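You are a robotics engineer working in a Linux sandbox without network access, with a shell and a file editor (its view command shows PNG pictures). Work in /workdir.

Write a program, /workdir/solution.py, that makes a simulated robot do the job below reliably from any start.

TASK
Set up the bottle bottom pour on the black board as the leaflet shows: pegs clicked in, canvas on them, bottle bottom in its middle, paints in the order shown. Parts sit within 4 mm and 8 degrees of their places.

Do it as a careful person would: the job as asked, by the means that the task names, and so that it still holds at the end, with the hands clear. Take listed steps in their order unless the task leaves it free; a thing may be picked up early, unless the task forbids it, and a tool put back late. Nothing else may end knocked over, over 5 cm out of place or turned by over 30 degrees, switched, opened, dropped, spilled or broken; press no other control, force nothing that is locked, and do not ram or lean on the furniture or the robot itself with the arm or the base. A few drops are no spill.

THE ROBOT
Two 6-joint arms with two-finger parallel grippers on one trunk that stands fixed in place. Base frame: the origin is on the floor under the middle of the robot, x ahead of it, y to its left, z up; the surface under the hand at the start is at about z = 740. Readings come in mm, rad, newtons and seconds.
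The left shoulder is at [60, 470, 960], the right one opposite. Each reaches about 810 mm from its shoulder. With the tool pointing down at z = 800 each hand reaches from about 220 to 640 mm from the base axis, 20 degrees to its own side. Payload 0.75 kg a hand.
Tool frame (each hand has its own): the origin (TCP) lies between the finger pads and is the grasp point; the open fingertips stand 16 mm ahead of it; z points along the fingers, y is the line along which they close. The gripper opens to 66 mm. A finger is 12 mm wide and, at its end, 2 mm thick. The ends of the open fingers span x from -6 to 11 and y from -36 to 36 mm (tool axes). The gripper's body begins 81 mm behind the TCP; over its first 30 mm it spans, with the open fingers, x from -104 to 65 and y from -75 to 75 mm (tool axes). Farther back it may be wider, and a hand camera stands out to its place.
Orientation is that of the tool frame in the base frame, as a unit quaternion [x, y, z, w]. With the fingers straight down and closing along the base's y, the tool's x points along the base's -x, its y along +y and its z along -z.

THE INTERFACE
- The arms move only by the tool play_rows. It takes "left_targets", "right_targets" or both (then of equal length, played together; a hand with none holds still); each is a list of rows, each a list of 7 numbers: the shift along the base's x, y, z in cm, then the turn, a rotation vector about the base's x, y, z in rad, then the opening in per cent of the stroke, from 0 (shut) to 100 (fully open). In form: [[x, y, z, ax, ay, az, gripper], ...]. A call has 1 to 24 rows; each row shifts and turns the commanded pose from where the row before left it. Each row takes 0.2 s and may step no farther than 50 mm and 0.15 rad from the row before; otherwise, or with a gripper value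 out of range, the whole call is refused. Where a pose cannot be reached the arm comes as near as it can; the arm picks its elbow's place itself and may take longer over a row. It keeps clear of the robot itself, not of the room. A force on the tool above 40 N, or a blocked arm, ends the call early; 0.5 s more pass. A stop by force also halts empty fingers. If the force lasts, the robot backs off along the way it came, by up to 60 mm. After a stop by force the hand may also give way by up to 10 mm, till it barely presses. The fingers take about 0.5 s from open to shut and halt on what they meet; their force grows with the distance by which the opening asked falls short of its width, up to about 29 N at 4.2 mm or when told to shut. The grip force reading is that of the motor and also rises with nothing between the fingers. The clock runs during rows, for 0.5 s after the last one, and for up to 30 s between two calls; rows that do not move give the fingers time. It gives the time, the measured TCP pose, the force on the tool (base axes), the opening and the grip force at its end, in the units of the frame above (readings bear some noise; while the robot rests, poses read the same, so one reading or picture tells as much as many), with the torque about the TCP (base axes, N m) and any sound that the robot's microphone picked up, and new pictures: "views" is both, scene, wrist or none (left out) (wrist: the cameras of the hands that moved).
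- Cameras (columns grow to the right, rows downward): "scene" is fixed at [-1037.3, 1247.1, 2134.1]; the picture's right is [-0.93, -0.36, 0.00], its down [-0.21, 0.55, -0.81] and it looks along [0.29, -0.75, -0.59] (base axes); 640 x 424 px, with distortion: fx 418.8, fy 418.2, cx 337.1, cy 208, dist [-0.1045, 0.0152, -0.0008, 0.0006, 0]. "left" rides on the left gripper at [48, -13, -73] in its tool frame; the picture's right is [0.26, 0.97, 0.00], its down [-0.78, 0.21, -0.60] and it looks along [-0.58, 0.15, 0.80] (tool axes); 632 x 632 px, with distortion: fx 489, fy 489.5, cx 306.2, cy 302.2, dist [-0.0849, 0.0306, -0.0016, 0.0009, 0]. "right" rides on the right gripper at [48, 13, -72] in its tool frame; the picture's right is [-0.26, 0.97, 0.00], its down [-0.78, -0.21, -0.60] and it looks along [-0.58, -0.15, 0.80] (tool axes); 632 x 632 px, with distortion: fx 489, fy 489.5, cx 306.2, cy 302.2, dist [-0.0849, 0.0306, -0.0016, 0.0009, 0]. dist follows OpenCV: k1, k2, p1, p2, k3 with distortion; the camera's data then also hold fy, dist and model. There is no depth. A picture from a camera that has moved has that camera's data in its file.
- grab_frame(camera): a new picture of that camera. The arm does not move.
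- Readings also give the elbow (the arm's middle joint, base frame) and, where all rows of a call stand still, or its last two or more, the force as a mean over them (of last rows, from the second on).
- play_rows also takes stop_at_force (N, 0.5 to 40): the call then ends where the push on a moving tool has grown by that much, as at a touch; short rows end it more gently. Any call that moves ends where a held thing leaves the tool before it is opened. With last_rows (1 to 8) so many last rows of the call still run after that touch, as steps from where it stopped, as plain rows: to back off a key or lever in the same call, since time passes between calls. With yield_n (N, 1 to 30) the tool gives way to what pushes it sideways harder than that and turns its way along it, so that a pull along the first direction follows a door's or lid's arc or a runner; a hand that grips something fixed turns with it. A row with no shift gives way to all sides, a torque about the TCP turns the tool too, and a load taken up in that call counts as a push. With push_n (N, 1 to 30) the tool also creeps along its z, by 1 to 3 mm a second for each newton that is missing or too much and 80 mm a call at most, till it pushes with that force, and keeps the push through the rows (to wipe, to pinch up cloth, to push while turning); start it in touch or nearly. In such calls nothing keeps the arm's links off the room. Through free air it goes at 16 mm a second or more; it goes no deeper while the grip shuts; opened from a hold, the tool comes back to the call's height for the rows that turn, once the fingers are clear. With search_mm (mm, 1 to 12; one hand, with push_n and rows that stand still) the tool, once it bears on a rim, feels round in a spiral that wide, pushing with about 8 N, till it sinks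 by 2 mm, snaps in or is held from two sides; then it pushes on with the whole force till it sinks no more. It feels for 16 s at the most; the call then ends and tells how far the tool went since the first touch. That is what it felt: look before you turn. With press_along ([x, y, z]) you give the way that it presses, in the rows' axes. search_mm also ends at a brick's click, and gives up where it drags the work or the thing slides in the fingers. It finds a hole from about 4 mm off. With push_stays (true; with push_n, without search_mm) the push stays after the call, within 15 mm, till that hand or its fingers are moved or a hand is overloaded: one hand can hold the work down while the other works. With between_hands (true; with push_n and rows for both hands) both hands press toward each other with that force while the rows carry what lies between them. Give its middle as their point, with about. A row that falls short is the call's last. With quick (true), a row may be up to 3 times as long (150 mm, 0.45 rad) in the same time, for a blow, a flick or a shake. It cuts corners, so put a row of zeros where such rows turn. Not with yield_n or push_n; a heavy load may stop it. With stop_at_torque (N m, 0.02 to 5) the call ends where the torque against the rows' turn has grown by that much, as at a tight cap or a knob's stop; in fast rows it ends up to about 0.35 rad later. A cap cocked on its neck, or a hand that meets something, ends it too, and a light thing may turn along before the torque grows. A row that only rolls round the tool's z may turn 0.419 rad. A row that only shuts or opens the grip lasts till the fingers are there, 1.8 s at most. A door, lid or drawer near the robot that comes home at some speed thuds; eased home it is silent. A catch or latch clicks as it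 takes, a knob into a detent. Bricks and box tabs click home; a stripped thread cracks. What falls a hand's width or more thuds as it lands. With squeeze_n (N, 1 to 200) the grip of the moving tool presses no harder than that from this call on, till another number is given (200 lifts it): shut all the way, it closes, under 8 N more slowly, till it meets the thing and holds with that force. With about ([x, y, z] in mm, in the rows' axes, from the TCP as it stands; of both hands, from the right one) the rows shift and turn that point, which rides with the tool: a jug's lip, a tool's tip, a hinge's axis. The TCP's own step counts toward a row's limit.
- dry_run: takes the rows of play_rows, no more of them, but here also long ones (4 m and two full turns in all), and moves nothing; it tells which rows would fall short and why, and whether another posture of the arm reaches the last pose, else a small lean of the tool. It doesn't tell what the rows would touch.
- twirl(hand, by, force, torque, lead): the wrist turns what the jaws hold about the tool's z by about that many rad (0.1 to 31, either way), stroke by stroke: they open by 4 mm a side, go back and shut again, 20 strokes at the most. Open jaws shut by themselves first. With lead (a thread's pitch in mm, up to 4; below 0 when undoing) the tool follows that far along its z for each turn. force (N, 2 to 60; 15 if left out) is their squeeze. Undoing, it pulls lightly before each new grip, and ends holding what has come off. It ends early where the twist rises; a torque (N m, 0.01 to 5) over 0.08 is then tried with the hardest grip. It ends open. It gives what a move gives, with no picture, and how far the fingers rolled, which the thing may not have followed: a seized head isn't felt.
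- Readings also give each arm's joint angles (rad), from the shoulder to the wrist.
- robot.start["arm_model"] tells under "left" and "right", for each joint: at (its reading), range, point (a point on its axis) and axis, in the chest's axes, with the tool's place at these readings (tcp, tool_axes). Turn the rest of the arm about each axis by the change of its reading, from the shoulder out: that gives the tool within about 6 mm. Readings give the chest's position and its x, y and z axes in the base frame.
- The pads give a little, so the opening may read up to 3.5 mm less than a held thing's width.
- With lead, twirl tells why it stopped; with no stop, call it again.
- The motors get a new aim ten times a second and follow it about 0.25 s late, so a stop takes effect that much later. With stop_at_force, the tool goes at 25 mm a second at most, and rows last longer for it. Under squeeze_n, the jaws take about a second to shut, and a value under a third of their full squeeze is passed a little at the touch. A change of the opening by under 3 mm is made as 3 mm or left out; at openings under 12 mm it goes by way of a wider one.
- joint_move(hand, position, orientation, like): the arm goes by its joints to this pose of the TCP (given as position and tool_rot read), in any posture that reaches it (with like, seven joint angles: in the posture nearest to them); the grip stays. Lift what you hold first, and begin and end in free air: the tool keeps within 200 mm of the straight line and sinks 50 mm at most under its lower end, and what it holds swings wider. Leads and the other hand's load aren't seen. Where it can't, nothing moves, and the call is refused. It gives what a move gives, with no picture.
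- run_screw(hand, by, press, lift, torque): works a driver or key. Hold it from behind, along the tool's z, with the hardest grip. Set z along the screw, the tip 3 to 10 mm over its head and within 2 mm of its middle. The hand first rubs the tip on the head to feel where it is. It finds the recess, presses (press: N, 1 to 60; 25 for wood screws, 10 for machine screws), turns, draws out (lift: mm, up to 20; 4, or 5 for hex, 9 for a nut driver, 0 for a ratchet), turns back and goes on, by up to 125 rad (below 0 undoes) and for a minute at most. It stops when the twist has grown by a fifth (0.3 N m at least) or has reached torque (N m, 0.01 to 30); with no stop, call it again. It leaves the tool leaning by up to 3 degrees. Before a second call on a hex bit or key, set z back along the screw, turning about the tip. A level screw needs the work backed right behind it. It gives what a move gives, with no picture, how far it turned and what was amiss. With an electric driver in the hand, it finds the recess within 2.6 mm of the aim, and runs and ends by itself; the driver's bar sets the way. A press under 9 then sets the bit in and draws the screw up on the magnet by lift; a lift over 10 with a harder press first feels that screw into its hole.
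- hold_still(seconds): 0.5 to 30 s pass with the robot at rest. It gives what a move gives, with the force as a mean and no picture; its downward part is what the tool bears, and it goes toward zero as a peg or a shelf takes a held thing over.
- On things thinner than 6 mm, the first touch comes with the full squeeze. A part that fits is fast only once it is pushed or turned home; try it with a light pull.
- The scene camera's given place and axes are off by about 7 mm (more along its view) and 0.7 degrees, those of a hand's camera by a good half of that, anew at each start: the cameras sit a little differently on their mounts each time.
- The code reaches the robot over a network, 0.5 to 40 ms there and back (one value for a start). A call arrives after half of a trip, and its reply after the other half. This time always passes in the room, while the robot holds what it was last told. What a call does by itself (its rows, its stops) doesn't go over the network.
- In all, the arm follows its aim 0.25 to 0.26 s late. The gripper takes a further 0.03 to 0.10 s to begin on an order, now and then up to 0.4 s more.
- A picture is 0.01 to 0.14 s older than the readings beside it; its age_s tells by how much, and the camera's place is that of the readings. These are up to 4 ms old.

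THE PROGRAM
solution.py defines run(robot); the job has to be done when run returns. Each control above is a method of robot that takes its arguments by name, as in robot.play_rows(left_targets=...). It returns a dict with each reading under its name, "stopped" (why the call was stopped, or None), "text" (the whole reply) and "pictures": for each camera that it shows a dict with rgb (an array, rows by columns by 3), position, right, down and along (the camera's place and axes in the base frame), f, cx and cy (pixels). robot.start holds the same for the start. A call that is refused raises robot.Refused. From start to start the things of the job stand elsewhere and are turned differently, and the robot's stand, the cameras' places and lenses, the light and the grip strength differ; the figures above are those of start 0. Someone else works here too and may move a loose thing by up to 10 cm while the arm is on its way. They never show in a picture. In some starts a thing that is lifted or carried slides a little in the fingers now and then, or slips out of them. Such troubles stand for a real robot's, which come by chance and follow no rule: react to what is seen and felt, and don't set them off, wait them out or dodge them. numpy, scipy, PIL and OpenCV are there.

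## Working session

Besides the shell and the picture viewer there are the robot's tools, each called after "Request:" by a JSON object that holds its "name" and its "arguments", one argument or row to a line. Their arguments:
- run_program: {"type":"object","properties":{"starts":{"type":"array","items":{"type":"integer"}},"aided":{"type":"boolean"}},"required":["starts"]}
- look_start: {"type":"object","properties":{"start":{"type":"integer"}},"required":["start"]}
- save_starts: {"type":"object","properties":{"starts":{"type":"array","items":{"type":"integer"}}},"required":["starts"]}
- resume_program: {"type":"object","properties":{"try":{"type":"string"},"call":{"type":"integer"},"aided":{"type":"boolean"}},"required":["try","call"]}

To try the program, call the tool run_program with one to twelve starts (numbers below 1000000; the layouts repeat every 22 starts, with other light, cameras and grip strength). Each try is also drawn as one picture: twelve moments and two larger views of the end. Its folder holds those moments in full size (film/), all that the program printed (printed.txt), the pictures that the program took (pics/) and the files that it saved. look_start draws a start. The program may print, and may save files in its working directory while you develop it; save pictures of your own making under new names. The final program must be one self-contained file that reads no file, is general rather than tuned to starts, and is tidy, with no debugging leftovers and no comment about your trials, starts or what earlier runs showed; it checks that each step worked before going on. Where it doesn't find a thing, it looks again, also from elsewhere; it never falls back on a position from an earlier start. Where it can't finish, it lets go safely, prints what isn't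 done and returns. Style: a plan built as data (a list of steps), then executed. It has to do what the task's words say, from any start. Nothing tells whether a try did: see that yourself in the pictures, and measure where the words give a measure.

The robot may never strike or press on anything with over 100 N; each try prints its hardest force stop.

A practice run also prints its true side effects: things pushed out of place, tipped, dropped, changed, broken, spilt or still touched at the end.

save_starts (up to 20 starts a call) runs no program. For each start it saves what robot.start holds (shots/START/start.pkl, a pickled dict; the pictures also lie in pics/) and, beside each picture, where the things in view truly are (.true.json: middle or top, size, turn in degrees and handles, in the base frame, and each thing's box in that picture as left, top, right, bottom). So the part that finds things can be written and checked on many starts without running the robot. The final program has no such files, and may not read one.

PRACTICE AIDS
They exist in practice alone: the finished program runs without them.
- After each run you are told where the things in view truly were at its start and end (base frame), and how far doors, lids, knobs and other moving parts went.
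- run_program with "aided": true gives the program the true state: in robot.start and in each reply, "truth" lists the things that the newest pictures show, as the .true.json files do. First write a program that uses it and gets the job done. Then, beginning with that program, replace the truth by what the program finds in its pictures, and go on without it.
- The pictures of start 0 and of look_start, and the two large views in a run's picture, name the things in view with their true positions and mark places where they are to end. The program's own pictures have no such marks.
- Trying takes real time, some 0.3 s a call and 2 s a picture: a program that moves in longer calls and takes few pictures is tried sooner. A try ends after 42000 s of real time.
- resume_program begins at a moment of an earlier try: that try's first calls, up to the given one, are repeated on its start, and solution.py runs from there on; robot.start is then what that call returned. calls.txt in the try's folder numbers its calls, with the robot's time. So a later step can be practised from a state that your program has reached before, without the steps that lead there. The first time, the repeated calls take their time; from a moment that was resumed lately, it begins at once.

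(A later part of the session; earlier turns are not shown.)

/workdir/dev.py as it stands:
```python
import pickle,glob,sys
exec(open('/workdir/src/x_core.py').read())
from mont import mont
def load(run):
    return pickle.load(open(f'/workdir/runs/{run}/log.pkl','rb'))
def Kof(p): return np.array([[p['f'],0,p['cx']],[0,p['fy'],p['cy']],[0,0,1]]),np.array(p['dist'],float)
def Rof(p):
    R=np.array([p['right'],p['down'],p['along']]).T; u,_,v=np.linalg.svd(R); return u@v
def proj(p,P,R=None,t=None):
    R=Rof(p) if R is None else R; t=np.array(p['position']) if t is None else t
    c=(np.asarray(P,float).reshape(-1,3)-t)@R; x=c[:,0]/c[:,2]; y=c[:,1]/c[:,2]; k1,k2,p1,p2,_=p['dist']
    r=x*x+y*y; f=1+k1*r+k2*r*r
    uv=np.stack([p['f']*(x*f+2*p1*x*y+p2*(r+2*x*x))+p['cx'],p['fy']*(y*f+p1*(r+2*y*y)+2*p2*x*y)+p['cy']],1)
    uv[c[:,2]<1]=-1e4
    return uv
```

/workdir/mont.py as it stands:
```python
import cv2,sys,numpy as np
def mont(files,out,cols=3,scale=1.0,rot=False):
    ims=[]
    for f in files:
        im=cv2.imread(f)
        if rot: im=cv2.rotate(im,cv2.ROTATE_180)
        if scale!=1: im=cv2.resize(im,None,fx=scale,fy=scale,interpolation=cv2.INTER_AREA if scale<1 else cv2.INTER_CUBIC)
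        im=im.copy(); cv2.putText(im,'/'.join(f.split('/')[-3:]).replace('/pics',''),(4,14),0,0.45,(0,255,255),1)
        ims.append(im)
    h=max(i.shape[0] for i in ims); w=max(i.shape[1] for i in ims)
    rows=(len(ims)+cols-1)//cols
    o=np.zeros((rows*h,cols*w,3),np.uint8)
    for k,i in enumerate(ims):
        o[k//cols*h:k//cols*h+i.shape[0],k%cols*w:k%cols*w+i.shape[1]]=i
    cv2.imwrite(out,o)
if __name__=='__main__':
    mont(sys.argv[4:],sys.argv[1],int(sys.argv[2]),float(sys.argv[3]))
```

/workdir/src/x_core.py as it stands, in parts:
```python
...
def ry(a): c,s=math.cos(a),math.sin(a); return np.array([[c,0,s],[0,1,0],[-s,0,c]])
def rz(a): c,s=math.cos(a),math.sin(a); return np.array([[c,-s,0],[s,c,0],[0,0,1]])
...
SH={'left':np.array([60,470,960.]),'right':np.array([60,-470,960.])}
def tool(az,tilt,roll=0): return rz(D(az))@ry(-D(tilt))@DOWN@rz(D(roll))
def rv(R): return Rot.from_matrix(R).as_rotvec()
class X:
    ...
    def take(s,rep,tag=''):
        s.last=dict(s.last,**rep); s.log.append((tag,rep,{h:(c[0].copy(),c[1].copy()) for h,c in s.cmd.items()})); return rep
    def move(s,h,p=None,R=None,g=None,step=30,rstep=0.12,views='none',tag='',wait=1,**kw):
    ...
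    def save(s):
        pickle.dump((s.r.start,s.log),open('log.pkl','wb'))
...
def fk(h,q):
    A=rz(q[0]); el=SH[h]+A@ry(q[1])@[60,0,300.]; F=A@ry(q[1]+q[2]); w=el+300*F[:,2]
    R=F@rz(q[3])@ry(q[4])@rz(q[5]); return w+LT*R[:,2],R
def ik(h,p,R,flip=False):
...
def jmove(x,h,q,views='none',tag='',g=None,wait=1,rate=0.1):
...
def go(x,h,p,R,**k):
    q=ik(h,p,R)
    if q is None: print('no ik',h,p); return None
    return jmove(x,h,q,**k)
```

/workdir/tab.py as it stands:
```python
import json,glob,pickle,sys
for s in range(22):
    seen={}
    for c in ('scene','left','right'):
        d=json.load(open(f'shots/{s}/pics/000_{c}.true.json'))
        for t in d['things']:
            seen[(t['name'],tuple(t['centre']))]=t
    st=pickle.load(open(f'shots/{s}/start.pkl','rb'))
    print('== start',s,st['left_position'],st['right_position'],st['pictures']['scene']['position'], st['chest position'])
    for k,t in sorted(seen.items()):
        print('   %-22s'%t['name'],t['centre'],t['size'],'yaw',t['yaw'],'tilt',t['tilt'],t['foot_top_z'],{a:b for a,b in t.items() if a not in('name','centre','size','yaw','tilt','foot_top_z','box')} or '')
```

```bash
cd /workdir; sed -i 's/^G=dict.*/G=dict(sq=78.1,sv=-50.,hole=62.,hr=5.7,pitch=58.,kv=102.,kr=21.1)/' bfit.py
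python3 bfit.py 006_start0 006_start12 006_start16 | cut -c1-200
cat > an.py <<'E'
from bfit import *
run=sys.argv[1]
F=pickle.load(open(f'runs/{run}/fits.pkl','rb'))
for f in F:
    A=rz(f['yaw']); R=A@f['R']; t=A@f['t']+f['c']; R0=Rof(f['p']); t0=f['p']['position']
    dR=R@R0.T; tcp=t+dR@(f['pos']-t0)
    print(f['h'][0],f['n'],'q',f['q'],'rot base',np.degrees(rv(dR)),'tool',f['rot'].T@np.degrees(rv(dR)),'dTCP',(tcp-f['pos']).round(1),'sd',(f['cov'][3:]*0.15).round(1))
E
python3 an.py 006_start0
```

```text
006_start0 [176, 0.13, 213, 0.13, 267, 0.1, 322, 0.11, 329, 0.09, 331, 0.08, 223, 0.11, 303, 0.13, 236, 0.13, 273, 0.13, 279, 0.12, 272, 0.12, 176, 0.09, 281, 0.09, 299, 0.12, 255, 0.09, 250, 0.11, 20
006_start12 [169, 0.14, 205, 0.14, 277, 0.09, 189, 0.14, 326, 0.15, 321, 0.12, 329, 0.09, 335, 0.09, 233, 0.12, 234, 0.12, 295, 0.12, 285, 0.11, 276, 0.11, 155, 0.1, 279, 0.12, 278, 0.11, 253, 0.12, 2
006_start16 [312, 0.11, 274, 0.15, 203, 0.11, 272, 0.12, 274, 0.11, 334, 0.08, 314, 0.09, 313, 0.09, 241, 0.1, 308, 0.09, 239, 0.12, 246, 0.1, 280, 0.11, 242, 0.09, 291, 0.11, 239, 0.13, 270, 0.1, 233
l 176 q [-0.87  0.83  0.83 -0.07  1.17 -2.74] rot base [-0.54 -0.87  0.4 ] tool [ 0.75  0.77 -0.21] dTCP [ 2.9 -2.3  1. ] sd [0.1 0.1 0. ]
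l 213 q [-0.93  0.69  1.07 -0.17  0.8  -2.66] rot base [-0.62 -0.75  0.29] tool [ 0.67  0.77 -0.  ] dTCP [ 1.8 -1.8  1.9] sd [0.2 0.1 0. ]
l 267 q [-0.69  0.6   1.21 -0.71  0.74 -2.38] rot base [-0.04 -0.6   0.77] tool [ 0.87  0.42 -0.09] dTCP [ 3.   0.6 -0.1] sd [0.1 0.1 0.1]
l 322 q [-1.06  0.46  1.39 -0.29  0.69 -1.33] rot base [-0.53 -0.88  0.56] tool [ 0.9  -0.75  0.01] dTCP [ 1.  -2.4  2.5] sd [0.1 0.1 0.1]
l 329 q [-1.32  0.32  1.76  0.22  0.95 -0.76] rot base [-1.15 -1.09 -0.12] tool [ 0.22 -1.57 -0.03] dTCP [-1.5 -4.7 -0. ] sd [0.1 0.  0.1]
l 331 q [-1.46  0.12  1.83  0.25  1.11 -0.74] rot base [-1.24 -1.   -0.11] tool [ 0.12 -1.59 -0.12] dTCP [-2.1 -4.7 -0.1] sd [0.1 0.1 0.1]
l 223 q [-1.04  0.8   0.88 -0.1   1.28 -0.64] rot base [-0.64 -1.43  0.56] tool [ 0.03 -1.65 -0.26] dTCP [ 0.4 -3.8  0.1] sd [0.1 0.  0. ]
l 303 q [-1.2   0.55  1.32  0.05  1.21 -0.56] rot base [-0.9  -1.45  0.21] tool [-0.19 -1.69 -0.21] dTCP [-0.6 -4.3 -0.4] sd [0.1 0.  0.1]
l 236 q [-0.98  0.49  1.48 -0.07  1.18  0.36] rot base [-0.7  -1.66  0.33] tool [-1.42 -1.12 -0.23] dTCP [ 0.5 -2.8 -0.2] sd [0.  0.1 0.1]
l 273 q [-0.82  0.36  1.64 -0.25  0.99  0.45] rot base [-0.39 -1.57  0.57] tool [-1.35 -1.04 -0.12] dTCP [ 1.  -1.9  0.6] sd [0.  0.1 0.1]
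l 279 q [-0.88  0.55  1.21 -0.04  1.36  0.55] rot base [-0.67 -1.66  0.4 ] tool [-1.56 -0.92 -0.32] dTCP [ 0.8 -2.8 -0.1] sd [0.  0.1 0.1]
l 272 q [-0.74  0.31  1.62 -0.09  1.01  0.72] rot base [-0.6  -1.6   0.36] tool [-1.54 -0.82 -0.1 ] dTCP [ 1.  -2.2  0.6] sd [0.  0.1 0.1]
l 176 q [-0.92  0.94  0.69 -0.08  1.64  0.89] rot base [-0.6  -1.64  0.52] tool [-1.72 -0.29 -0.5 ] dTCP [ 0.5 -2.9 -0.8] sd [0.  0.1 0. ]
l 281 q [-0.75  0.32  1.44 -0.11  1.34  0.97] rot base [-0.54 -1.62  0.51] tool [-1.72 -0.34 -0.32] dTCP [ 1.2 -1.9  0.1] sd [0.1 0.1 0.1]
l 299 q [-0.76  0.35  1.38 -0.13  1.31  1.  ] rot base [-0.56 -1.56  0.54] tool [-1.7  -0.32 -0.27] dTCP [ 1.1 -2.   0.2] sd [0.1 0.1 0.1]
l 255 q [-0.58  0.5   1.21 -0.1   1.37  1.18] rot base [-0.45 -1.64  0.49] tool [-1.74 -0.15 -0.3 ] dTCP [ 1.8 -1.6 -0.2] sd [0.1 0.1 0.1]
l 250 q [-0.73  0.54  1.18 -0.03  1.45  1.24] rot base [-0.63 -1.59  0.38] tool [-1.72  0.03 -0.35] dTCP [ 1.5 -1.9 -0.3] sd [0.  0.1 0.1]
l 200 q [-0.74  0.9   0.75 -0.19  1.42  1.39] rot base [-0.62 -1.44  0.64] tool [-1.66  0.21 -0.31] dTCP [ 1.1 -1.5 -0.7] sd [0.  0.1 0.1]
l 141 q [-1.28  0.74  1.4   1.06  0.81  1.64] rot base [-1.07  0.1  -1.41] tool [-1.68  0.55  0.15] dTCP [-4.7 -3.3 -0.5] sd [0.1 0.1 0. ]
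l 258 q [-0.7   0.75  0.78  0.02  1.6   1.57] rot base [-0.63 -1.54  0.41] tool [-1.58  0.51 -0.44] dTCP [ 1.6 -1.8  0. ] sd [0.1 0.1 0.1]
l 234 q [-1.21  0.61  1.32  0.74  1.02  1.63] rot base [-1.23 -0.54 -1.06] tool [-1.61  0.56  0.07] dTCP [-2.5 -3.9  0.7] sd [0.1 0.1 0. ]
l 202 q [-1.03  0.51  1.38  0.32  0.94  1.91] rot base [-1.16 -0.89 -0.44] tool [-1.31  0.78  0.08] dTCP [-0.3 -2.8  1.5] sd [0.1 0.1 0.1]
l 253 q [-0.67  0.29  1.69 -0.12  0.88  1.92] rot base [-0.72 -1.32  0.22] tool [-1.35  0.69 -0.01] dTCP [ 1.6 -0.6  0.8] sd [0.  0.1 0.1]
l 248 q [-1.08  0.62  1.25  0.64  0.7   2.52] rot base [-1.15 -0.28 -0.96] tool [-0.96  1.19  0.07] dTCP [-1.9 -3.5  2.2] sd [0.1 0.1 0. ]
l 310 q [-0.68  1.03  0.26 -0.23  1.53  2.56] rot base [-0.38 -0.65  0.77] tool [-0.2   0.93 -0.5 ] dTCP [ 2.5 -1.4 -1.8] sd [0.1 0.1 0.1]
l 155 q [-1.    0.79  1.09  0.24  0.87  2.92] rot base [-0.97 -0.71 -0.22] tool [-0.1   1.22  0.01] dTCP [ 0.8 -2.7  1.7] sd [0.1 0.1 0. ]
r 288 q [ 0.56  0.34  1.41  0.34  0.89 -2.93] rot base [ 2.9   0.23 -3.12] tool [1.54 1.88 3.5 ] dTCP [ 4.9 -7.9 13.8] sd [0.1 0.1 0.1]
r 223 q [ 0.61  0.61  1.1   0.26  1.21 -2.53] rot base [ 2.58  0.28 -2.83] tool [2.48 0.5  2.88] dTCP [ 6.7 -4.5 12.6] sd [0.1 0.1 0.1]
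r 267 q [ 0.84 -0.01  1.99 -0.19  0.35 -2.46] rot base [ 3.16  0.99 -2.73] tool [0.68 1.27 4.04] dTCP [ 0.2 -7.5 12.7] sd [0.1 0.2 0.1]
r 284 q [ 0.49  0.43  1.38  0.07  1.02 -2.21] rot base [ 2.8  -0.15 -2.82] tool [ 2.17 -0.21  3.33] dTCP [ 2.7 -5.6 11.9] sd [0.1 0.1 0.1]
r 210 q [ 0.71  0.56  1.37  0.1   0.91 -2.1 ] rot base [ 2.56  0.45 -3.11] tool [ 1.98 -0.35  3.52] dTCP [ 4.4 -5.6 11.7] sd [0.1 0.  0.1]
r 255 q [ 0.73  0.39  1.35 -0.03  1.26 -1.84] rot base [ 2.6   0.55 -2.39] tool [ 1.73 -1.5   2.74] dTCP [ 2.  -2.6 11. ] sd [0.1 0.1 0.1]
r 211 q [ 1.07  0.57  1.5  -0.99  0.67 -1.87] rot base [ 2.78  1.93 -1.92] tool [ 0.93 -0.91  3.67] dTCP [-4.6 -4.7  7. ] sd [0.1 0.1 0. ]
r 322 q [ 0.96 -0.2   2.22 -0.11  0.98 -0.08] rot base [ 2.68  1.36 -2.94] tool [-2.06 -1.41  3.38] dTCP [-8.2 -0.4  8.8] sd [0.1 0.1 0.1]
r 255 q [ 1.08  0.33  1.56 -0.06  1.2   0.36] rot base [ 2.59  1.73 -2.74] tool [-2.88 -0.39  2.95] dTCP [-7.1  0.6  9.1] sd [0.1 0.  0.1]
r 284 q [1.06 0.78 0.51 0.05 1.97 0.6 ] rot base [ 2.59  1.57 -1.47] tool [-3.17  0.26  1.11] dTCP [-5.   2.3 10.4] sd [0.2 0.1 0.1]
r 314 q [0.63 0.09 1.7  0.6  1.11 0.82] rot base [ 2.87  0.94 -3.29] tool [-3.29  0.28  3.01] dTCP [ 0.7 -2.3 15.8] sd [0.1 0.1 0.1]
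r 168 q [ 0.98  1.06  0.46 -0.03  1.55  1.21] rot base [ 3.1   1.49 -1.96] tool [-2.57  2.04  2.21] dTCP [-4.5  3.3 10.4] sd [0.1 0.1 0.2]
r 244 q [1.04 0.5  1.49 0.06 0.87 1.59] rot base [ 3.    1.32 -3.06] tool [-2.    1.8   3.59] dTCP [-3.2  2.3 12.5] sd [0.1 0.  0.1]
r 179 q [0.97 0.61 1.33 0.07 1.02 1.83] rot base [ 3.14  1.   -3.07] tool [-1.55  2.56  3.36] dTCP [-1.5  3.7 12.5] sd [0.1 0.1 0. ]
r 199 q [ 1.03  1.05  0.46 -0.05  1.72  1.82] rot base [ 3.14  1.16 -1.93] tool [-1.24  3.19  1.79] dTCP [-3.   6.7  9.4] sd [0.1 0.1 0.1]
r 266 q [0.49 0.18 1.66 0.83 1.03 1.9 ] rot base [ 2.49  0.56 -3.81] tool [-1.84  2.88  3.07] dTCP [ 8.2 -6.2 16.4] sd [0.2 0.2 0.1]
r 234 q [ 1.14  0.74  1.02 -0.06  1.32  1.93] rot base [ 3.    1.47 -2.39] tool [-1.01  2.95  2.68] dTCP [-4.1  5.9 10.3] sd [0.1 0.  0.1]
r 271 q [0.38 0.3  1.63 0.84 0.76 2.17] rot base [ 2.57  0.17 -4.07] tool [-1.34  2.85  3.64] dTCP [  6.7 -11.7  15. ] sd [0.1 0.1 0.1]
r 152 q [0.96 1.07 0.44 0.04 1.68 2.52] rot base [ 2.99  0.81 -2.14] tool [0.8  3.13 1.94] dTCP [ 1.8  6.6 10.6] sd [0.  0.1 0. ]
r 202 q [ 1.06  0.66  1.06 -0.09  1.18  2.61] rot base [ 3.08  1.24 -2.26] tool [0.68 2.6  2.99] dTCP [-0.9  4.3 11.9] sd [0.1 0.1 0.1]
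r 294 q [ 0.96  0.47  1.08 -0.09  1.19  2.62] rot base [ 3.21  1.12 -1.82] tool [0.62 2.47 2.89] dTCP [-1.5  2.9 12.8] sd [0.2 0.2 0.1]
r 320 q [ 1.14  0.47  1.21 -0.26  0.96  2.75] rot base [ 3.11  1.69 -1.73] tool [0.59 2.07 3.29] dTCP [-3.4  1.5 11.6] sd [0.1 0.1 0.1]
r 114 q [ 1.    0.81  0.91 -0.09  1.41  2.77] rot base [ 3.1   0.83 -2.32] tool [1.41 2.69 2.54] dTCP [ 0.9  6.2 10.1] sd [0.1 0.2 0.1]
r 252 q [0.75 0.24 1.74 0.14 0.53 2.91] rot base [ 3.16  0.54 -3.25] tool [0.   2.08 4.07] dTCP [ 2.9 -5.1 15. ] sd [0.1 0.1 0.1]
r 252 q [ 1.17  0.62  1.11 -0.36  1.08  2.94] rot base [ 2.98  1.59 -1.77] tool [1.27 1.84 3.09] dTCP [-3.4  3.1  9.7] sd [0.1 0.1 0.1]
r 307 q [ 1.08  0.28  1.75 -0.65  0.46  2.96] rot base [ 3.17  1.89 -1.9 ] tool [0.14 1.38 3.92] dTCP [-6.1 -1.8 10.3] sd [0.1 0.1 0.1]
```

```bash
cd /workdir
cat > cal.py <<'E'
from bfit import *
def grav(h,q):
    A=rz(q[0]); el=A@ry(q[1])@[60,0,300.]; F=A@ry(q[1]+q[2]); w=el+300*F[:,2]; R=F@rz(q[3])@ry(q[4])@rz(q[5])
    ms=[(0.8,el*0.7,1),(0.7,el+150*F[:,2],2),(0.8,w+R@[-10,0,80],5)]
    ax=[(np.zeros(3),A[:,1],1),(el,A[:,1],2),(w,F[:,2],3),(w,(F@rz(q[3]))[:,1],4),(w,R[:,2],5)]
    return np.array([sum(np.cross((c-o)/1000,[0,0,-9.81*m])@a for m,c,k in ms if k>=j) for o,a,j in ax])
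def model(h,f,x,use):
    q=f['q'].copy(); x=x*use
    q+=x[0:6]/100; q[1:]+=x[18:23]/100*f['g']; q+=x[23:29]/100*(f['q']-[0,.5,1.3,0,1.2,0]); q[1:]+=x[29:34]/100*np.tanh(f['g']*8); q+=x[34:40]/100*np.tanh((f['qc']-f['q'])*200)
    p,R=fk(h,q); p0,R0=fk(h,f['q'])
    # camera in the read tool frame
    Rc=f['rot'].T@Rof(f['p']); tc=f['rot'].T@(f['p']['position']-f['pos'])
    p=p+(f['pos']-p0); R=R@R0.T@f['rot']
    t=p+R@(tc+x[6:9]); Rr=R@Rot.from_rotvec(x[9:12]/100).as_matrix()@Rc
    Bm=Rot.from_rotvec(x[12:15]/100).as_matrix()
    return Bm@Rr, SH[h]+Bm@(t-SH[h])+x[15:18]
for run in sys.argv[1:]:
  F=pickle.load(open(f'runs/{run}/fits.pkl','rb'))
  for h in SH:
    S=[f for f in F if f['h']==h and f['qc'] is not None]
    for f in S: f['g']=grav(h,f['q'])
    def res(x,use):
        o=[]
        for f in S:
            A=rz(f['yaw']); R,t=model(h,f,x,use); o.append(np.r_[(A@f['t']+f['c']-t),rv(A@f['R']@R.T)*200])
        return np.r_[np.ravel(o),x*0.08]
    for name,u in (('off+mount',[(0,12)]),('+base',[(0,18)]),('+sag',[(0,23)]),('+gain',[(0,29)]),('+lash',[(0,34)]),('+fric',[(0,40)])):
        use=np.zeros(40); use[u[0][0]:u[0][1]]=1
        s=least_squares(res,np.zeros(40),args=(use,),loss='soft_l1'); r=s.fun[:-40].reshape(-1,6)
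        print(run,h,name,'rms pos',r[:,:3].std(0),'rot deg',np.degrees(r[:,3:].std(0)/200))
        if name in('+sag','+fric'): x=s.x; print('    off',x[:6],'mount',x[6:12],'base',x[12:18],'\n    sag',x[18:23],'gain',x[23:29],'lash',x[29:34],'fric',x[34:40])
E
python3 cal.py 006_start0 006_start12 006_start16
```

```text
006_start0 left off+mount rms pos [0.27 0.27 0.51] rot deg [0.09 0.08 0.06]
006_start0 left +base rms pos [0.21 0.23 0.42] rot deg [0.07 0.06 0.02]
006_start0 left +sag rms pos [0.19 0.25 0.34] rot deg [0.07 0.06 0.02]
    off [-0.63  0.16  1.12  1.16 -2.55 -0.82] mount [ 0.28 -2.09 -1.4  -0.41 -0.3  -0.59] base [-0.33 -0.49  0.01 -0.    0.92 -1.06] 
    sag [ 0.06 -0.26  0.02  0.14  1.53] gain [0. 0. 0. 0. 0. 0.] lash [0. 0. 0. 0. 0.] fric [0. 0. 0. 0. 0. 0.]
006_start0 left +gain rms pos [0.22 0.21 0.25] rot deg [0.06 0.05 0.02]
006_start0 left +lash rms pos [0.21 0.2  0.25] rot deg [0.06 0.05 0.03]
006_start0 left +fric rms pos [0.2  0.2  0.25] rot deg [0.06 0.05 0.03]
    off [-0.38  0.49  0.89  1.06 -2.85 -0.39] mount [ 0.25 -2.21 -1.43 -0.4  -0.26 -0.97] base [-0.45 -0.65 -0.17  0.31  0.43 -1.28] 
    sag [-0.07 -0.33  0.08  0.74 -0.  ] gain [ 0.05  0.29 -0.44  0.07 -0.08  0.01] lash [ 0.49  0.89  0.09 -0.01  0.29] fric [ 0.02 -0.03 -0.08  0.01 -0.13  0.02]
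006_start0 right off+mount rms pos [0.65 1.07 0.83] rot deg [0.09 0.08 0.09]
006_start0 right +base rms pos [0.26 0.24 0.26] rot deg [0.06 0.05 0.05]
006_start0 right +sag rms pos [0.26 0.23 0.23] rot deg [0.05 0.05 0.05]
    off [-0.32  0.65  0.04  4.44 -2.99  0.53] mount [ 3.98  1.43 -8.94 -0.55  0.47  1.36] base [ 0.33 -0.42 -1.31 -4.04 -1.99  1.77] 
    sag [-0.02  0.04  0.39  0.21 -0.19] gain [0. 0. 0. 0. 0. 0.] lash [0. 0. 0. 0. 0.] fric [0. 0. 0. 0. 0. 0.]
006_start0 right +gain rms pos [0.24 0.22 0.24] rot deg [0.04 0.05 0.05]
006_start0 right +lash rms pos [0.24 0.22 0.24] rot deg [0.04 0.05 0.05]
006_start0 right +fric rms pos [0.24 0.21 0.22] rot deg [0.04 0.04 0.04]
    off [-0.1   0.42  0.04  4.46 -3.06  0.41] mount [ 4.16  1.49 -9.22 -0.56  0.49  1.44] base [ 0.4  -0.5  -1.4  -4.2  -2.09  1.74] 
    sag [-0.02  0.01  0.64  0.6  -0.16] gain [-0.16 -0.1  -0.01 -0.08  0.15  0.03] lash [ 0.42  0.04 -0.05 -0.03 -0.47] fric [ 0.03  0.05  0.01  0.02 -0.05  0.01]
006_start12 left off+mount rms pos [0.19 0.27 0.26] rot deg [0.08 0.08 0.05]
006_start12 left +base rms pos [0.22 0.2  0.18] rot deg [0.05 0.05 0.02]
006_start12 left +sag rms pos [0.2  0.19 0.18] rot deg [0.05 0.04 0.03]
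    off [ 0.36  0.64 -0.32 -0.8  -0.63 -1.09] mount [-0.51  3.72  5.74  0.01 -0.45 -2.58] base [-0.19 -0.28 -0.13 -0.82 -0.2  -1.33] 
    sag [ 0.02 -0.13 -0.46 -0.29  1.7 ] gain [0. 0. 0. 0. 0. 0.] lash [0. 0. 0. 0. 0.] fric [0. 0. 0. 0. 0. 0.]
006_start12 left +gain rms pos [0.2  0.19 0.17] rot deg [0.04 0.04 0.03]
006_start12 left +lash rms pos [0.2  0.19 0.17] rot deg [0.04 0.04 0.03]
006_start12 left +fric rms pos [0.19 0.19 0.17] rot deg [0.04 0.04 0.03]
    off [ 0.31  0.18  0.02 -0.78 -0.66 -1.15] mount [-0.4   3.82  5.53 -0.02 -0.44 -2.51] base [-0.18 -0.26 -0.1  -0.87 -0.31 -1.53] 
    sag [ 0.05 -0.23 -0.45 -0.17 -0.01] gain [-0.04 -0.2  -0.09  0.01 -0.04  0.01] lash [ 0.18  0.02 -0.01 -0.02  0.23] fric [ 0.03 -0.01 -0.02 -0.01 -0.05  0.01]
006_start12 right off+mount rms pos [0.85 1.34 1.42] rot deg [0.21 0.14 0.18]
006_start12 right +base rms pos [0.22 0.29 0.28] rot deg [0.05 0.04 0.03]
006_start12 right +sag rms pos [0.22 0.29 0.24] rot deg [0.05 0.04 0.03]
    off [-0.35  1.54 -0.9   4.18 -4.04  1.37] mount [ 1.65  4.63 -7.26 -0.31 -0.26 -0.6 ] base [ 0.47 -0.92 -0.97 -6.87 -2.31  2.08] 
    sag [-0.02  0.16  0.46 -0.03 -0.04] gain [0. 0. 0. 0. 0. 0.] lash [0. 0. 0. 0. 0.] fric [0. 0. 0. 0. 0. 0.]
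006_start12 right +gain rms pos [0.22 0.28 0.23] rot deg [0.04 0.04 0.03]
006_start12 right +lash rms pos [0.22 0.28 0.23] rot deg [0.04 0.04 0.03]
006_start12 right +fric rms pos [0.21 0.26 0.23] rot deg [0.05 0.04 0.03]
    off [-0.32  0.54 -0.55  4.17 -3.9   1.25] mount [ 1.58  4.73 -7.4  -0.32 -0.3  -0.49] base [ 0.47 -0.93 -0.92 -7.15 -2.51  2.07] 
    sag [ 0.06  0.17  0.79  0.56 -0.16] gain [-0.1  -0.24  0.21  0.1   0.21  0.01] lash [ 0.54 -0.55  0.   -0.23 -0.27] fric [ 0.   -0.07 -0.1   0.05 -0.02  0.  ]
006_start16 left off+mount rms pos [1.66 2.69 1.34] rot deg [0.12 0.17 0.42]
006_start16 left +base rms pos [0.37 0.32 0.26] rot deg [0.05 0.05 0.06]
006_start16 left +sag rms pos [0.34 0.33 0.25] rot deg [0.05 0.05 0.06]
    off [ 0.79 -0.53 -0.88 -5.79 -4.04  3.67] mount [-2.02 -2.68 -3.52  0.25 -0.17  4.24] base [ -0.1    0.93   0.7  -10.05   5.47   1.15] 
    sag [-0.04  0.14 -0.25 -0.35 -1.35] gain [0. 0. 0. 0. 0. 0.] lash [0. 0. 0. 0. 0.] fric [0. 0. 0. 0. 0. 0.]
006_start16 left +gain rms pos [0.34 0.32 0.24] rot deg [0.05 0.05 0.06]
006_start16 left +lash rms pos [0.35 0.32 0.24] rot deg [0.05 0.05 0.06]
006_start16 left +fric rms pos [0.3  0.32 0.22] rot deg [0.04 0.05 0.04]
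    off [ 0.88 -0.77  0.07 -5.78 -3.89  3.17] mount [-1.98 -2.65 -3.74  0.24 -0.17  4.66] base [ 0.05  0.96  0.62 -9.7   5.29  0.37] 
    sag [ 0.06 -0.16 -0.17 -0.92 -0.01] gain [ 0.05 -0.49 -0.17 -0.05 -0.17  0.02] lash [-0.77  0.07 -0.07  0.12 -0.22] fric [-0.07 -0.01  0.04 -0.1   0.11 -0.14]
006_start16 right off+mount rms pos [0.71 1.3  0.67] rot deg [0.14 0.2  0.11]
006_start16 right +base rms pos [0.3  0.23 0.22] rot deg [0.04 0.05 0.03]
006_start16 right +sag rms pos [0.28 0.23 0.21] rot deg [0.04 0.05 0.03]
    off [-0.84 -0.5  -0.76  0.91 -0.49 -2.41] mount [-1.24 -2.26  4.04 -0.17  0.76 -0.49] base [-0.04  0.45 -0.11 -6.83  2.65 -1.32] 
    sag [ 0.01  0.05 -0.39 -0.16  0.54] gain [0. 0. 0. 0. 0. 0.] lash [0. 0. 0. 0. 0.] fric [0. 0. 0. 0. 0. 0.]
006_start16 right +gain rms pos [0.27 0.23 0.19] rot deg [0.04 0.05 0.03]
006_start16 right +lash rms pos [0.27 0.23 0.19] rot deg [0.04 0.05 0.03]
006_start16 right +fric rms pos [0.27 0.23 0.18] rot deg [0.04 0.05 0.03]
    off [-0.79  0.03 -0.47  0.91 -0.52 -2.43] mount [-1.23 -2.24  3.96 -0.17  0.76 -0.46] base [-0.05  0.45 -0.14 -6.89  2.61 -1.24] 
    sag [-0.06  0.1   0.22 -0.19  0.09] gain [-0.04  0.34  0.    0.07  0.01 -0.02] lash [ 0.03 -0.47 -0.12 -0.    0.2 ] fric [-0.   -0.02 -0.01  0.02 -0.    0.  ]
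```

```bash
cd /workdir
python3 - <<'E'
from dev import *
ims=[]
for h in SH:
  row=[]
  for run in ('006_start0','006_start12','006_start16'):
    st,log=load(run)
    I=np.array([r['pictures'][h]['rgb'].max(2) for t,r,c in log if t=='cal' and h in r.get('pictures',{})])
    m=np.sort(I,0)[-2]; np.save(f'v/max_{run}_{h}.npy',m); row.append(m)
  ims.append(np.hstack(row))
cv2.imwrite('v/a.png',np.vstack(ims))
E
```

```text
(no output)
```

View /workdir/v/a.png

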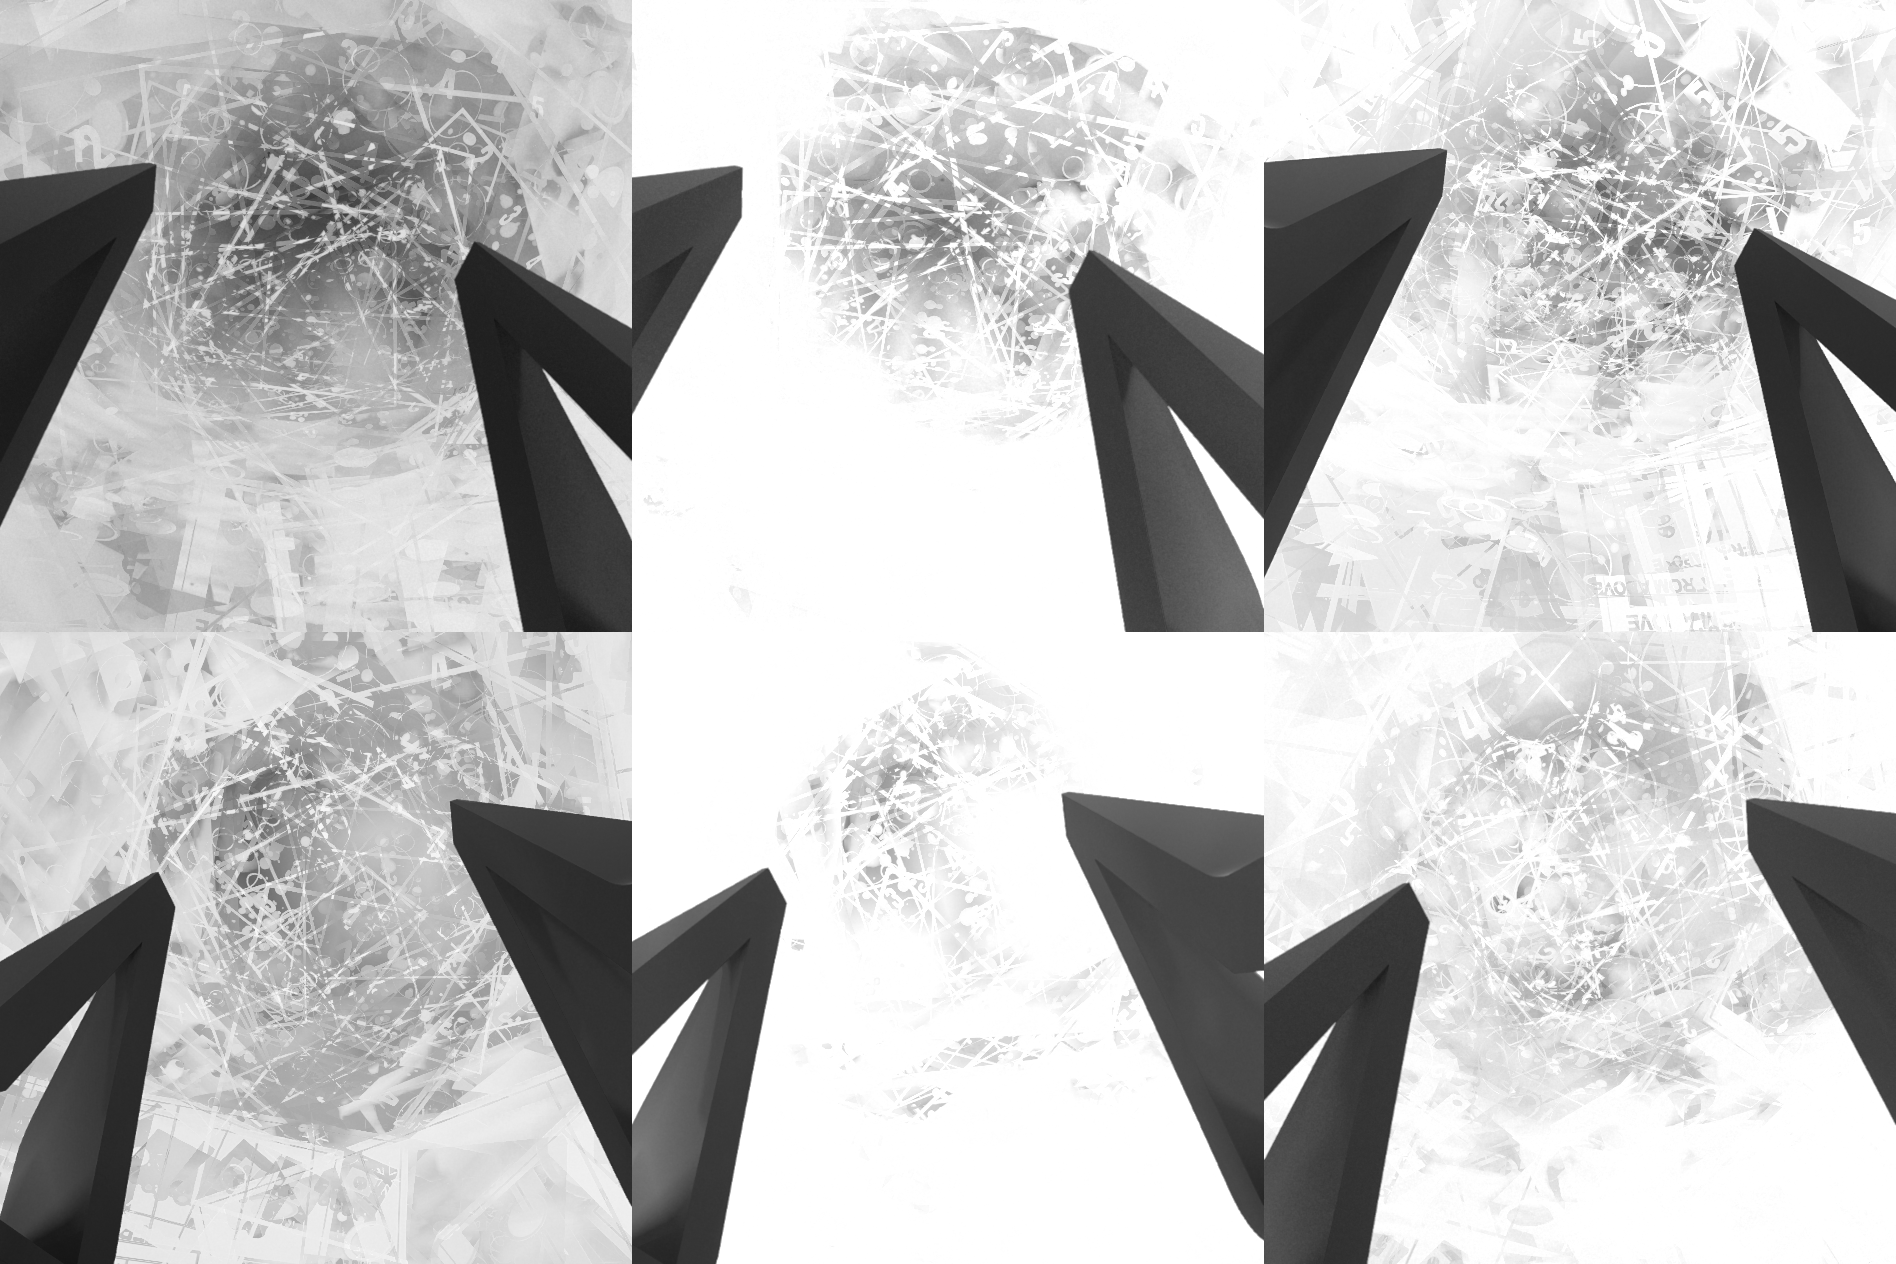

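```bash
cd /workdir; cat >> src/x_core.py <<'E'
def lookpose(h,tgt,dist,az,tilt,roll):
    s=1 if h=='left' else -1; R=tool(az,tilt,roll); a=R@np.array([-.58,.15*s,.8])
    return np.array(tgt,float)-a*dist-R@np.array([48,-13*s,-73.]),R
E
cat > src/e4.py <<'E'
def run(robot):
    x=X(robot)
    def shot(h,tgt,dist,az,tilt,roll,tag):
        p,R=lookpose(h,tgt,dist,az,tilt,roll)
        q=ik(h,p,R)
        if q is None: print('no',tag,p); return
        up=ik(h,x.cmd[h][0]+[0,0,max(0,900-x.cmd[h][0][2])],x.cmd[h][1]); up2=ik(h,p+[0,0,max(0,900-p[2])],R)
        if up is not None: jmove(x,h,up,wait=0)
        if up2 is not None: jmove(x,h,up2,wait=0)
        jmove(x,h,q,views='wrist',tag=tag,wait=2); print(tag,p)
    go(x,'left',[380,300,1000],tool(0,50)); go(x,'right',[380,-300,1000],tool(0,50))
    for h in SH:
        for g in (100,75,50,25,0,100): x.move(h,g=g,wait=5,views='wrist',tag='open')
    go(x,'right',[390,-130,960],tool(80,55,0))
    for roll in (-90,-45,0,45,90,135,170):
        go(x,'left',[390,150,930],tool(-30,0,roll+0),wait=2)
        x.take(robot.grab_frame(camera='right'),'portrait'); x.take(robot.hold_still(seconds=0.5),'after')
    go(x,'left',[390,150,930],tool(-30,0,-70),g=0,wait=5)
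    x.take(robot.grab_frame(camera='right'),'portrait'); x.take(robot.hold_still(seconds=0.5),'after')
    go(x,'left',[380,300,1000],tool(0,20),g=100); go(x,'right',[380,-300,1000],tool(0,20))
    shot('left',[384,318,758],130,-20,0,0,'peg'); shot('left',[384,318,758],130,-20,0,90,'peg'); shot('left',[384,318,758],130,-20,25,170,'peg')
    shot('left',[522,125,749],140,-30,25,170,'peg');shot('left',[522,125,749],140,-30,10,90,'peg')
    shot('left',[495,250,770],230,-20,40,0,'canvas'); shot('left',[495,250,770],230,-70,40,0,'canvas'); shot('left',[460,250,770],380,-30,30,175,'canvas')
    shot('left',[538,67,761],150,-40,25,0,'socket');shot('left',[448,14,761],120,-40,35,175,'hole')
    go(x,'left',[380,300,1000],tool(0,20))
    shot('right',[395,-517,760],170,0,20,175,'pot'); shot('right',[395,-517,760],170,0,0,0,'pot'); shot('right',[395,-517,760],170,0,0,90,'pot')
    shot('right',[499,-393,775],200,0,30,0,'pot'); shot('right',[486,-294,775],170,20,25,175,'pot');
    shot('right',[338,-253,762],160,30,25,175,'dome');shot('right',[338,-253,762],160,30,10,0,'dome');shot('right',[338,-253,762],170,90,10,0,'dome')
    shot('right',[700,-130,790],200,30,20,0,'leaf')
    x.save()
E
cat src/x_core.py src/e4.py > solution.py
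python3 - <<'E'
from dev import *
for s in range(0,22,3):
    st=pickle.load(open(f'shots/{s}/start.pkl','rb'))
    for h in SH:
        p=st['pictures'][h]; R=Rot.from_quat(st[h+'_tool_rot']).as_matrix()
        print(s,h,R.T@(p['position']-st[h+'_position']),R.T@p['right'],R.T@p['along'],p['f'],p['cx'],p['cy'],p['dist'][:2],p['rgb'].shape)
E
```

```text
0 left [ 48.61 -13.73 -72.48] [ 0.26  0.97 -0.  ] [-0.58  0.15  0.8 ] 489.0 306.2 302.2 [-0.08  0.03] (632, 632, 3)
0 right [ 47.64  13.11 -70.97] [-0.26  0.97 -0.  ] [-0.58 -0.15  0.8 ] 489.0 306.2 302.2 [-0.08  0.03] (632, 632, 3)
3 left [ 47.53 -11.93 -72.16] [ 0.26  0.97 -0.  ] [-0.58  0.15  0.8 ] 489.0 306.2 302.2 [-0.08  0.03] (632, 632, 3)
3 right [ 48.62  12.11 -71.57] [-0.26  0.97  0.  ] [-0.58 -0.15  0.8 ] 489.0 306.2 302.2 [-0.08  0.03] (632, 632, 3)
6 left [ 47.98 -11.62 -72.11] [ 0.26  0.97 -0.  ] [-0.58  0.15  0.8 ] 489.0 306.2 302.2 [-0.08  0.03] (632, 632, 3)
6 right [ 47.97  12.38 -71.55] [-0.25  0.97  0.  ] [-0.58 -0.15  0.8 ] 489.0 306.2 302.2 [-0.08  0.03] (632, 632, 3)
9 left [ 47.75 -13.17 -72.06] [ 0.26  0.97 -0.  ] [-0.58  0.15  0.8 ] 489.0 306.2 302.2 [-0.08  0.03] (632, 632, 3)
9 right [ 48.75  12.86 -71.99] [-0.26  0.97  0.  ] [-0.58 -0.15  0.8 ] 489.0 306.2 302.2 [-0.08  0.03] (632, 632, 3)
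12 left [ 47.81 -11.87 -72.04] [0.26 0.97 0.  ] [-0.58  0.15  0.8 ] 489.0 306.2 302.2 [-0.08  0.03] (632, 632, 3)
12 right [ 48.21  12.46 -71.89] [-0.26  0.97  0.  ] [-0.58 -0.15  0.8 ] 489.0 306.2 302.2 [-0.08  0.03] (632, 632, 3)
15 left [ 48.23 -12.13 -72.06] [0.26 0.97 0.  ] [-0.58  0.15  0.8 ] 489.0 306.2 302.2 [-0.08  0.03] (632, 632, 3)
15 right [ 48.34  12.36 -71.68] [-0.26  0.97 -0.  ] [-0.58 -0.15  0.8 ] 489.0 306.2 302.2 [-0.08  0.03] (632, 632, 3)
18 left [ 48.61 -12.03 -72.26] [0.26 0.97 0.  ] [-0.58  0.15  0.8 ] 489.0 306.2 302.2 [-0.08  0.03] (632, 632, 3)
18 right [ 47.07  12.73 -70.83] [-0.26  0.97 -0.  ] [-0.58 -0.15  0.8 ] 489.0 306.2 302.2 [-0.08  0.03] (632, 632, 3)
21 left [ 48.45 -13.43 -72.38] [ 0.25  0.97 -0.  ] [-0.57  0.15  0.8 ] 489.0 306.2 302.2 [-0.08  0.03] (632, 632, 3)
21 right [ 48.45  13.42 -71.92] [-0.26  0.97  0.  ] [-0.58 -0.15  0.8 ] 489.0 306.2 302.2 [-0.08  0.03] (632, 632, 3)
```

Request:
{"name": "run_program", "arguments": {
  "starts": [0]
}}

```text
start 0: the program ran to its end; ended at 249 s after 109 calls; force stops 0; side effects: none; picture: runs/007_start0/film.png
truly, at the start (base frame, mm): black pouring board middle [436.0, -47.0, 750.0], turned -91.0 degrees; small blank canvas middle [495.0, 250.0, 787.0], turned -91.0 degrees; small bottle bottom middle [338.0, -253.0, 762.0], turned -73.0 degrees; navy paint pot middle [395.0, -517.0, 760.0], turned 4.0 degrees; white paint pot middle [486.0, -294.0, 775.0], turned -133.0 degrees; turquoise paint pot middle [583.0, -441.0, 775.0], turned 34.0 degrees; green paint pot middle [348.0, -350.0, 775.0], turned -91.0 degrees; yellow paint pot middle [499.0, -393.0, 775.0], turned 24.0 degrees; red peg middle [384.0, 318.0, 758.0], turned -78.0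 degrees; red peg middle [522.0, 125.0, 749.0], turned -108.0 degrees; paint pot board middle [448.0, -350.0, 744.0], turned -90.0 degrees; canvas board middle [445.0, 252.0, 759.0], turned -91.0 degrees; pouring leaflet middle [786.0, -30.0, 873.0], turned -93.0 degrees
truly, at the end (base frame, mm): black pouring board middle [436.0, -47.0, 750.0], turned -91.0 degrees; small blank canvas middle [495.0, 250.0, 787.0], turned -91.0 degrees; small bottle bottom middle [338.0, -253.0, 762.0], turned -73.0 degrees; navy paint pot middle [395.0, -517.0, 760.0], turned 4.0 degrees; white paint pot middle [486.0, -294.0, 775.0], turned -133.0 degrees; turquoise paint pot middle [583.0, -441.0, 775.0], turned 34.0 degrees; green paint pot middle [347.0, -395.0, 775.0], turned -94.0 degrees; yellow paint pot middle [499.0, -393.0, 775.0], turned 24.0 degrees; red peg middle [385.0, 316.0, 759.0], turned -57.0 degrees; pouring leaflet middle [786.0, -30.0, 873.0], turned -93.0 degrees; paint pot board middle [448.0, -350.0, 744.0], turned -90.0 degrees; canvas board middle [445.0, 252.0, 759.0], turned -91.0 degrees
peg [356.03 321.26 789.  ]
peg [387.26 345.97 789.  ]
peg [397.53 324.95 797.02]
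peg [539.12 130.87 797.58]
peg [525.91 161.08 786.02]
canvas [359.13 276.57 800.14]
canvas [428.02 371.17 800.14]
canvas [ 515.34  286.02 1054.01]
socket [489.6   95.21 787.11]
hole [455.54  16.64 791.93]
pot [ 421.84 -525.04  836.81]
pot [ 344.4 -504.5  823. ]
pot [ 407.5 -466.4  823. ]
pot [ 396.61 -376.    816.34]
no pot [ 507.59 -294.7   853.86]
dome [ 357.18 -250.07  831.11]
dome [ 286.02 -270.31  808.38]
dome [ 325.5  -313.77  815.26]
leaf [ 610.39 -162.1   848.5 ]
```

```bash
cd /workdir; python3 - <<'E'
import glob
from mont import mont
fs=sorted(glob.glob('runs/007_start0/pics/*t.png'))[2:]
print(len(fs))
mont(fs[12:20],'v/a.png',4,0.78,True)
mont(fs[20:],'v/b.png',5,0.62,False)
E
```

```text
38
```

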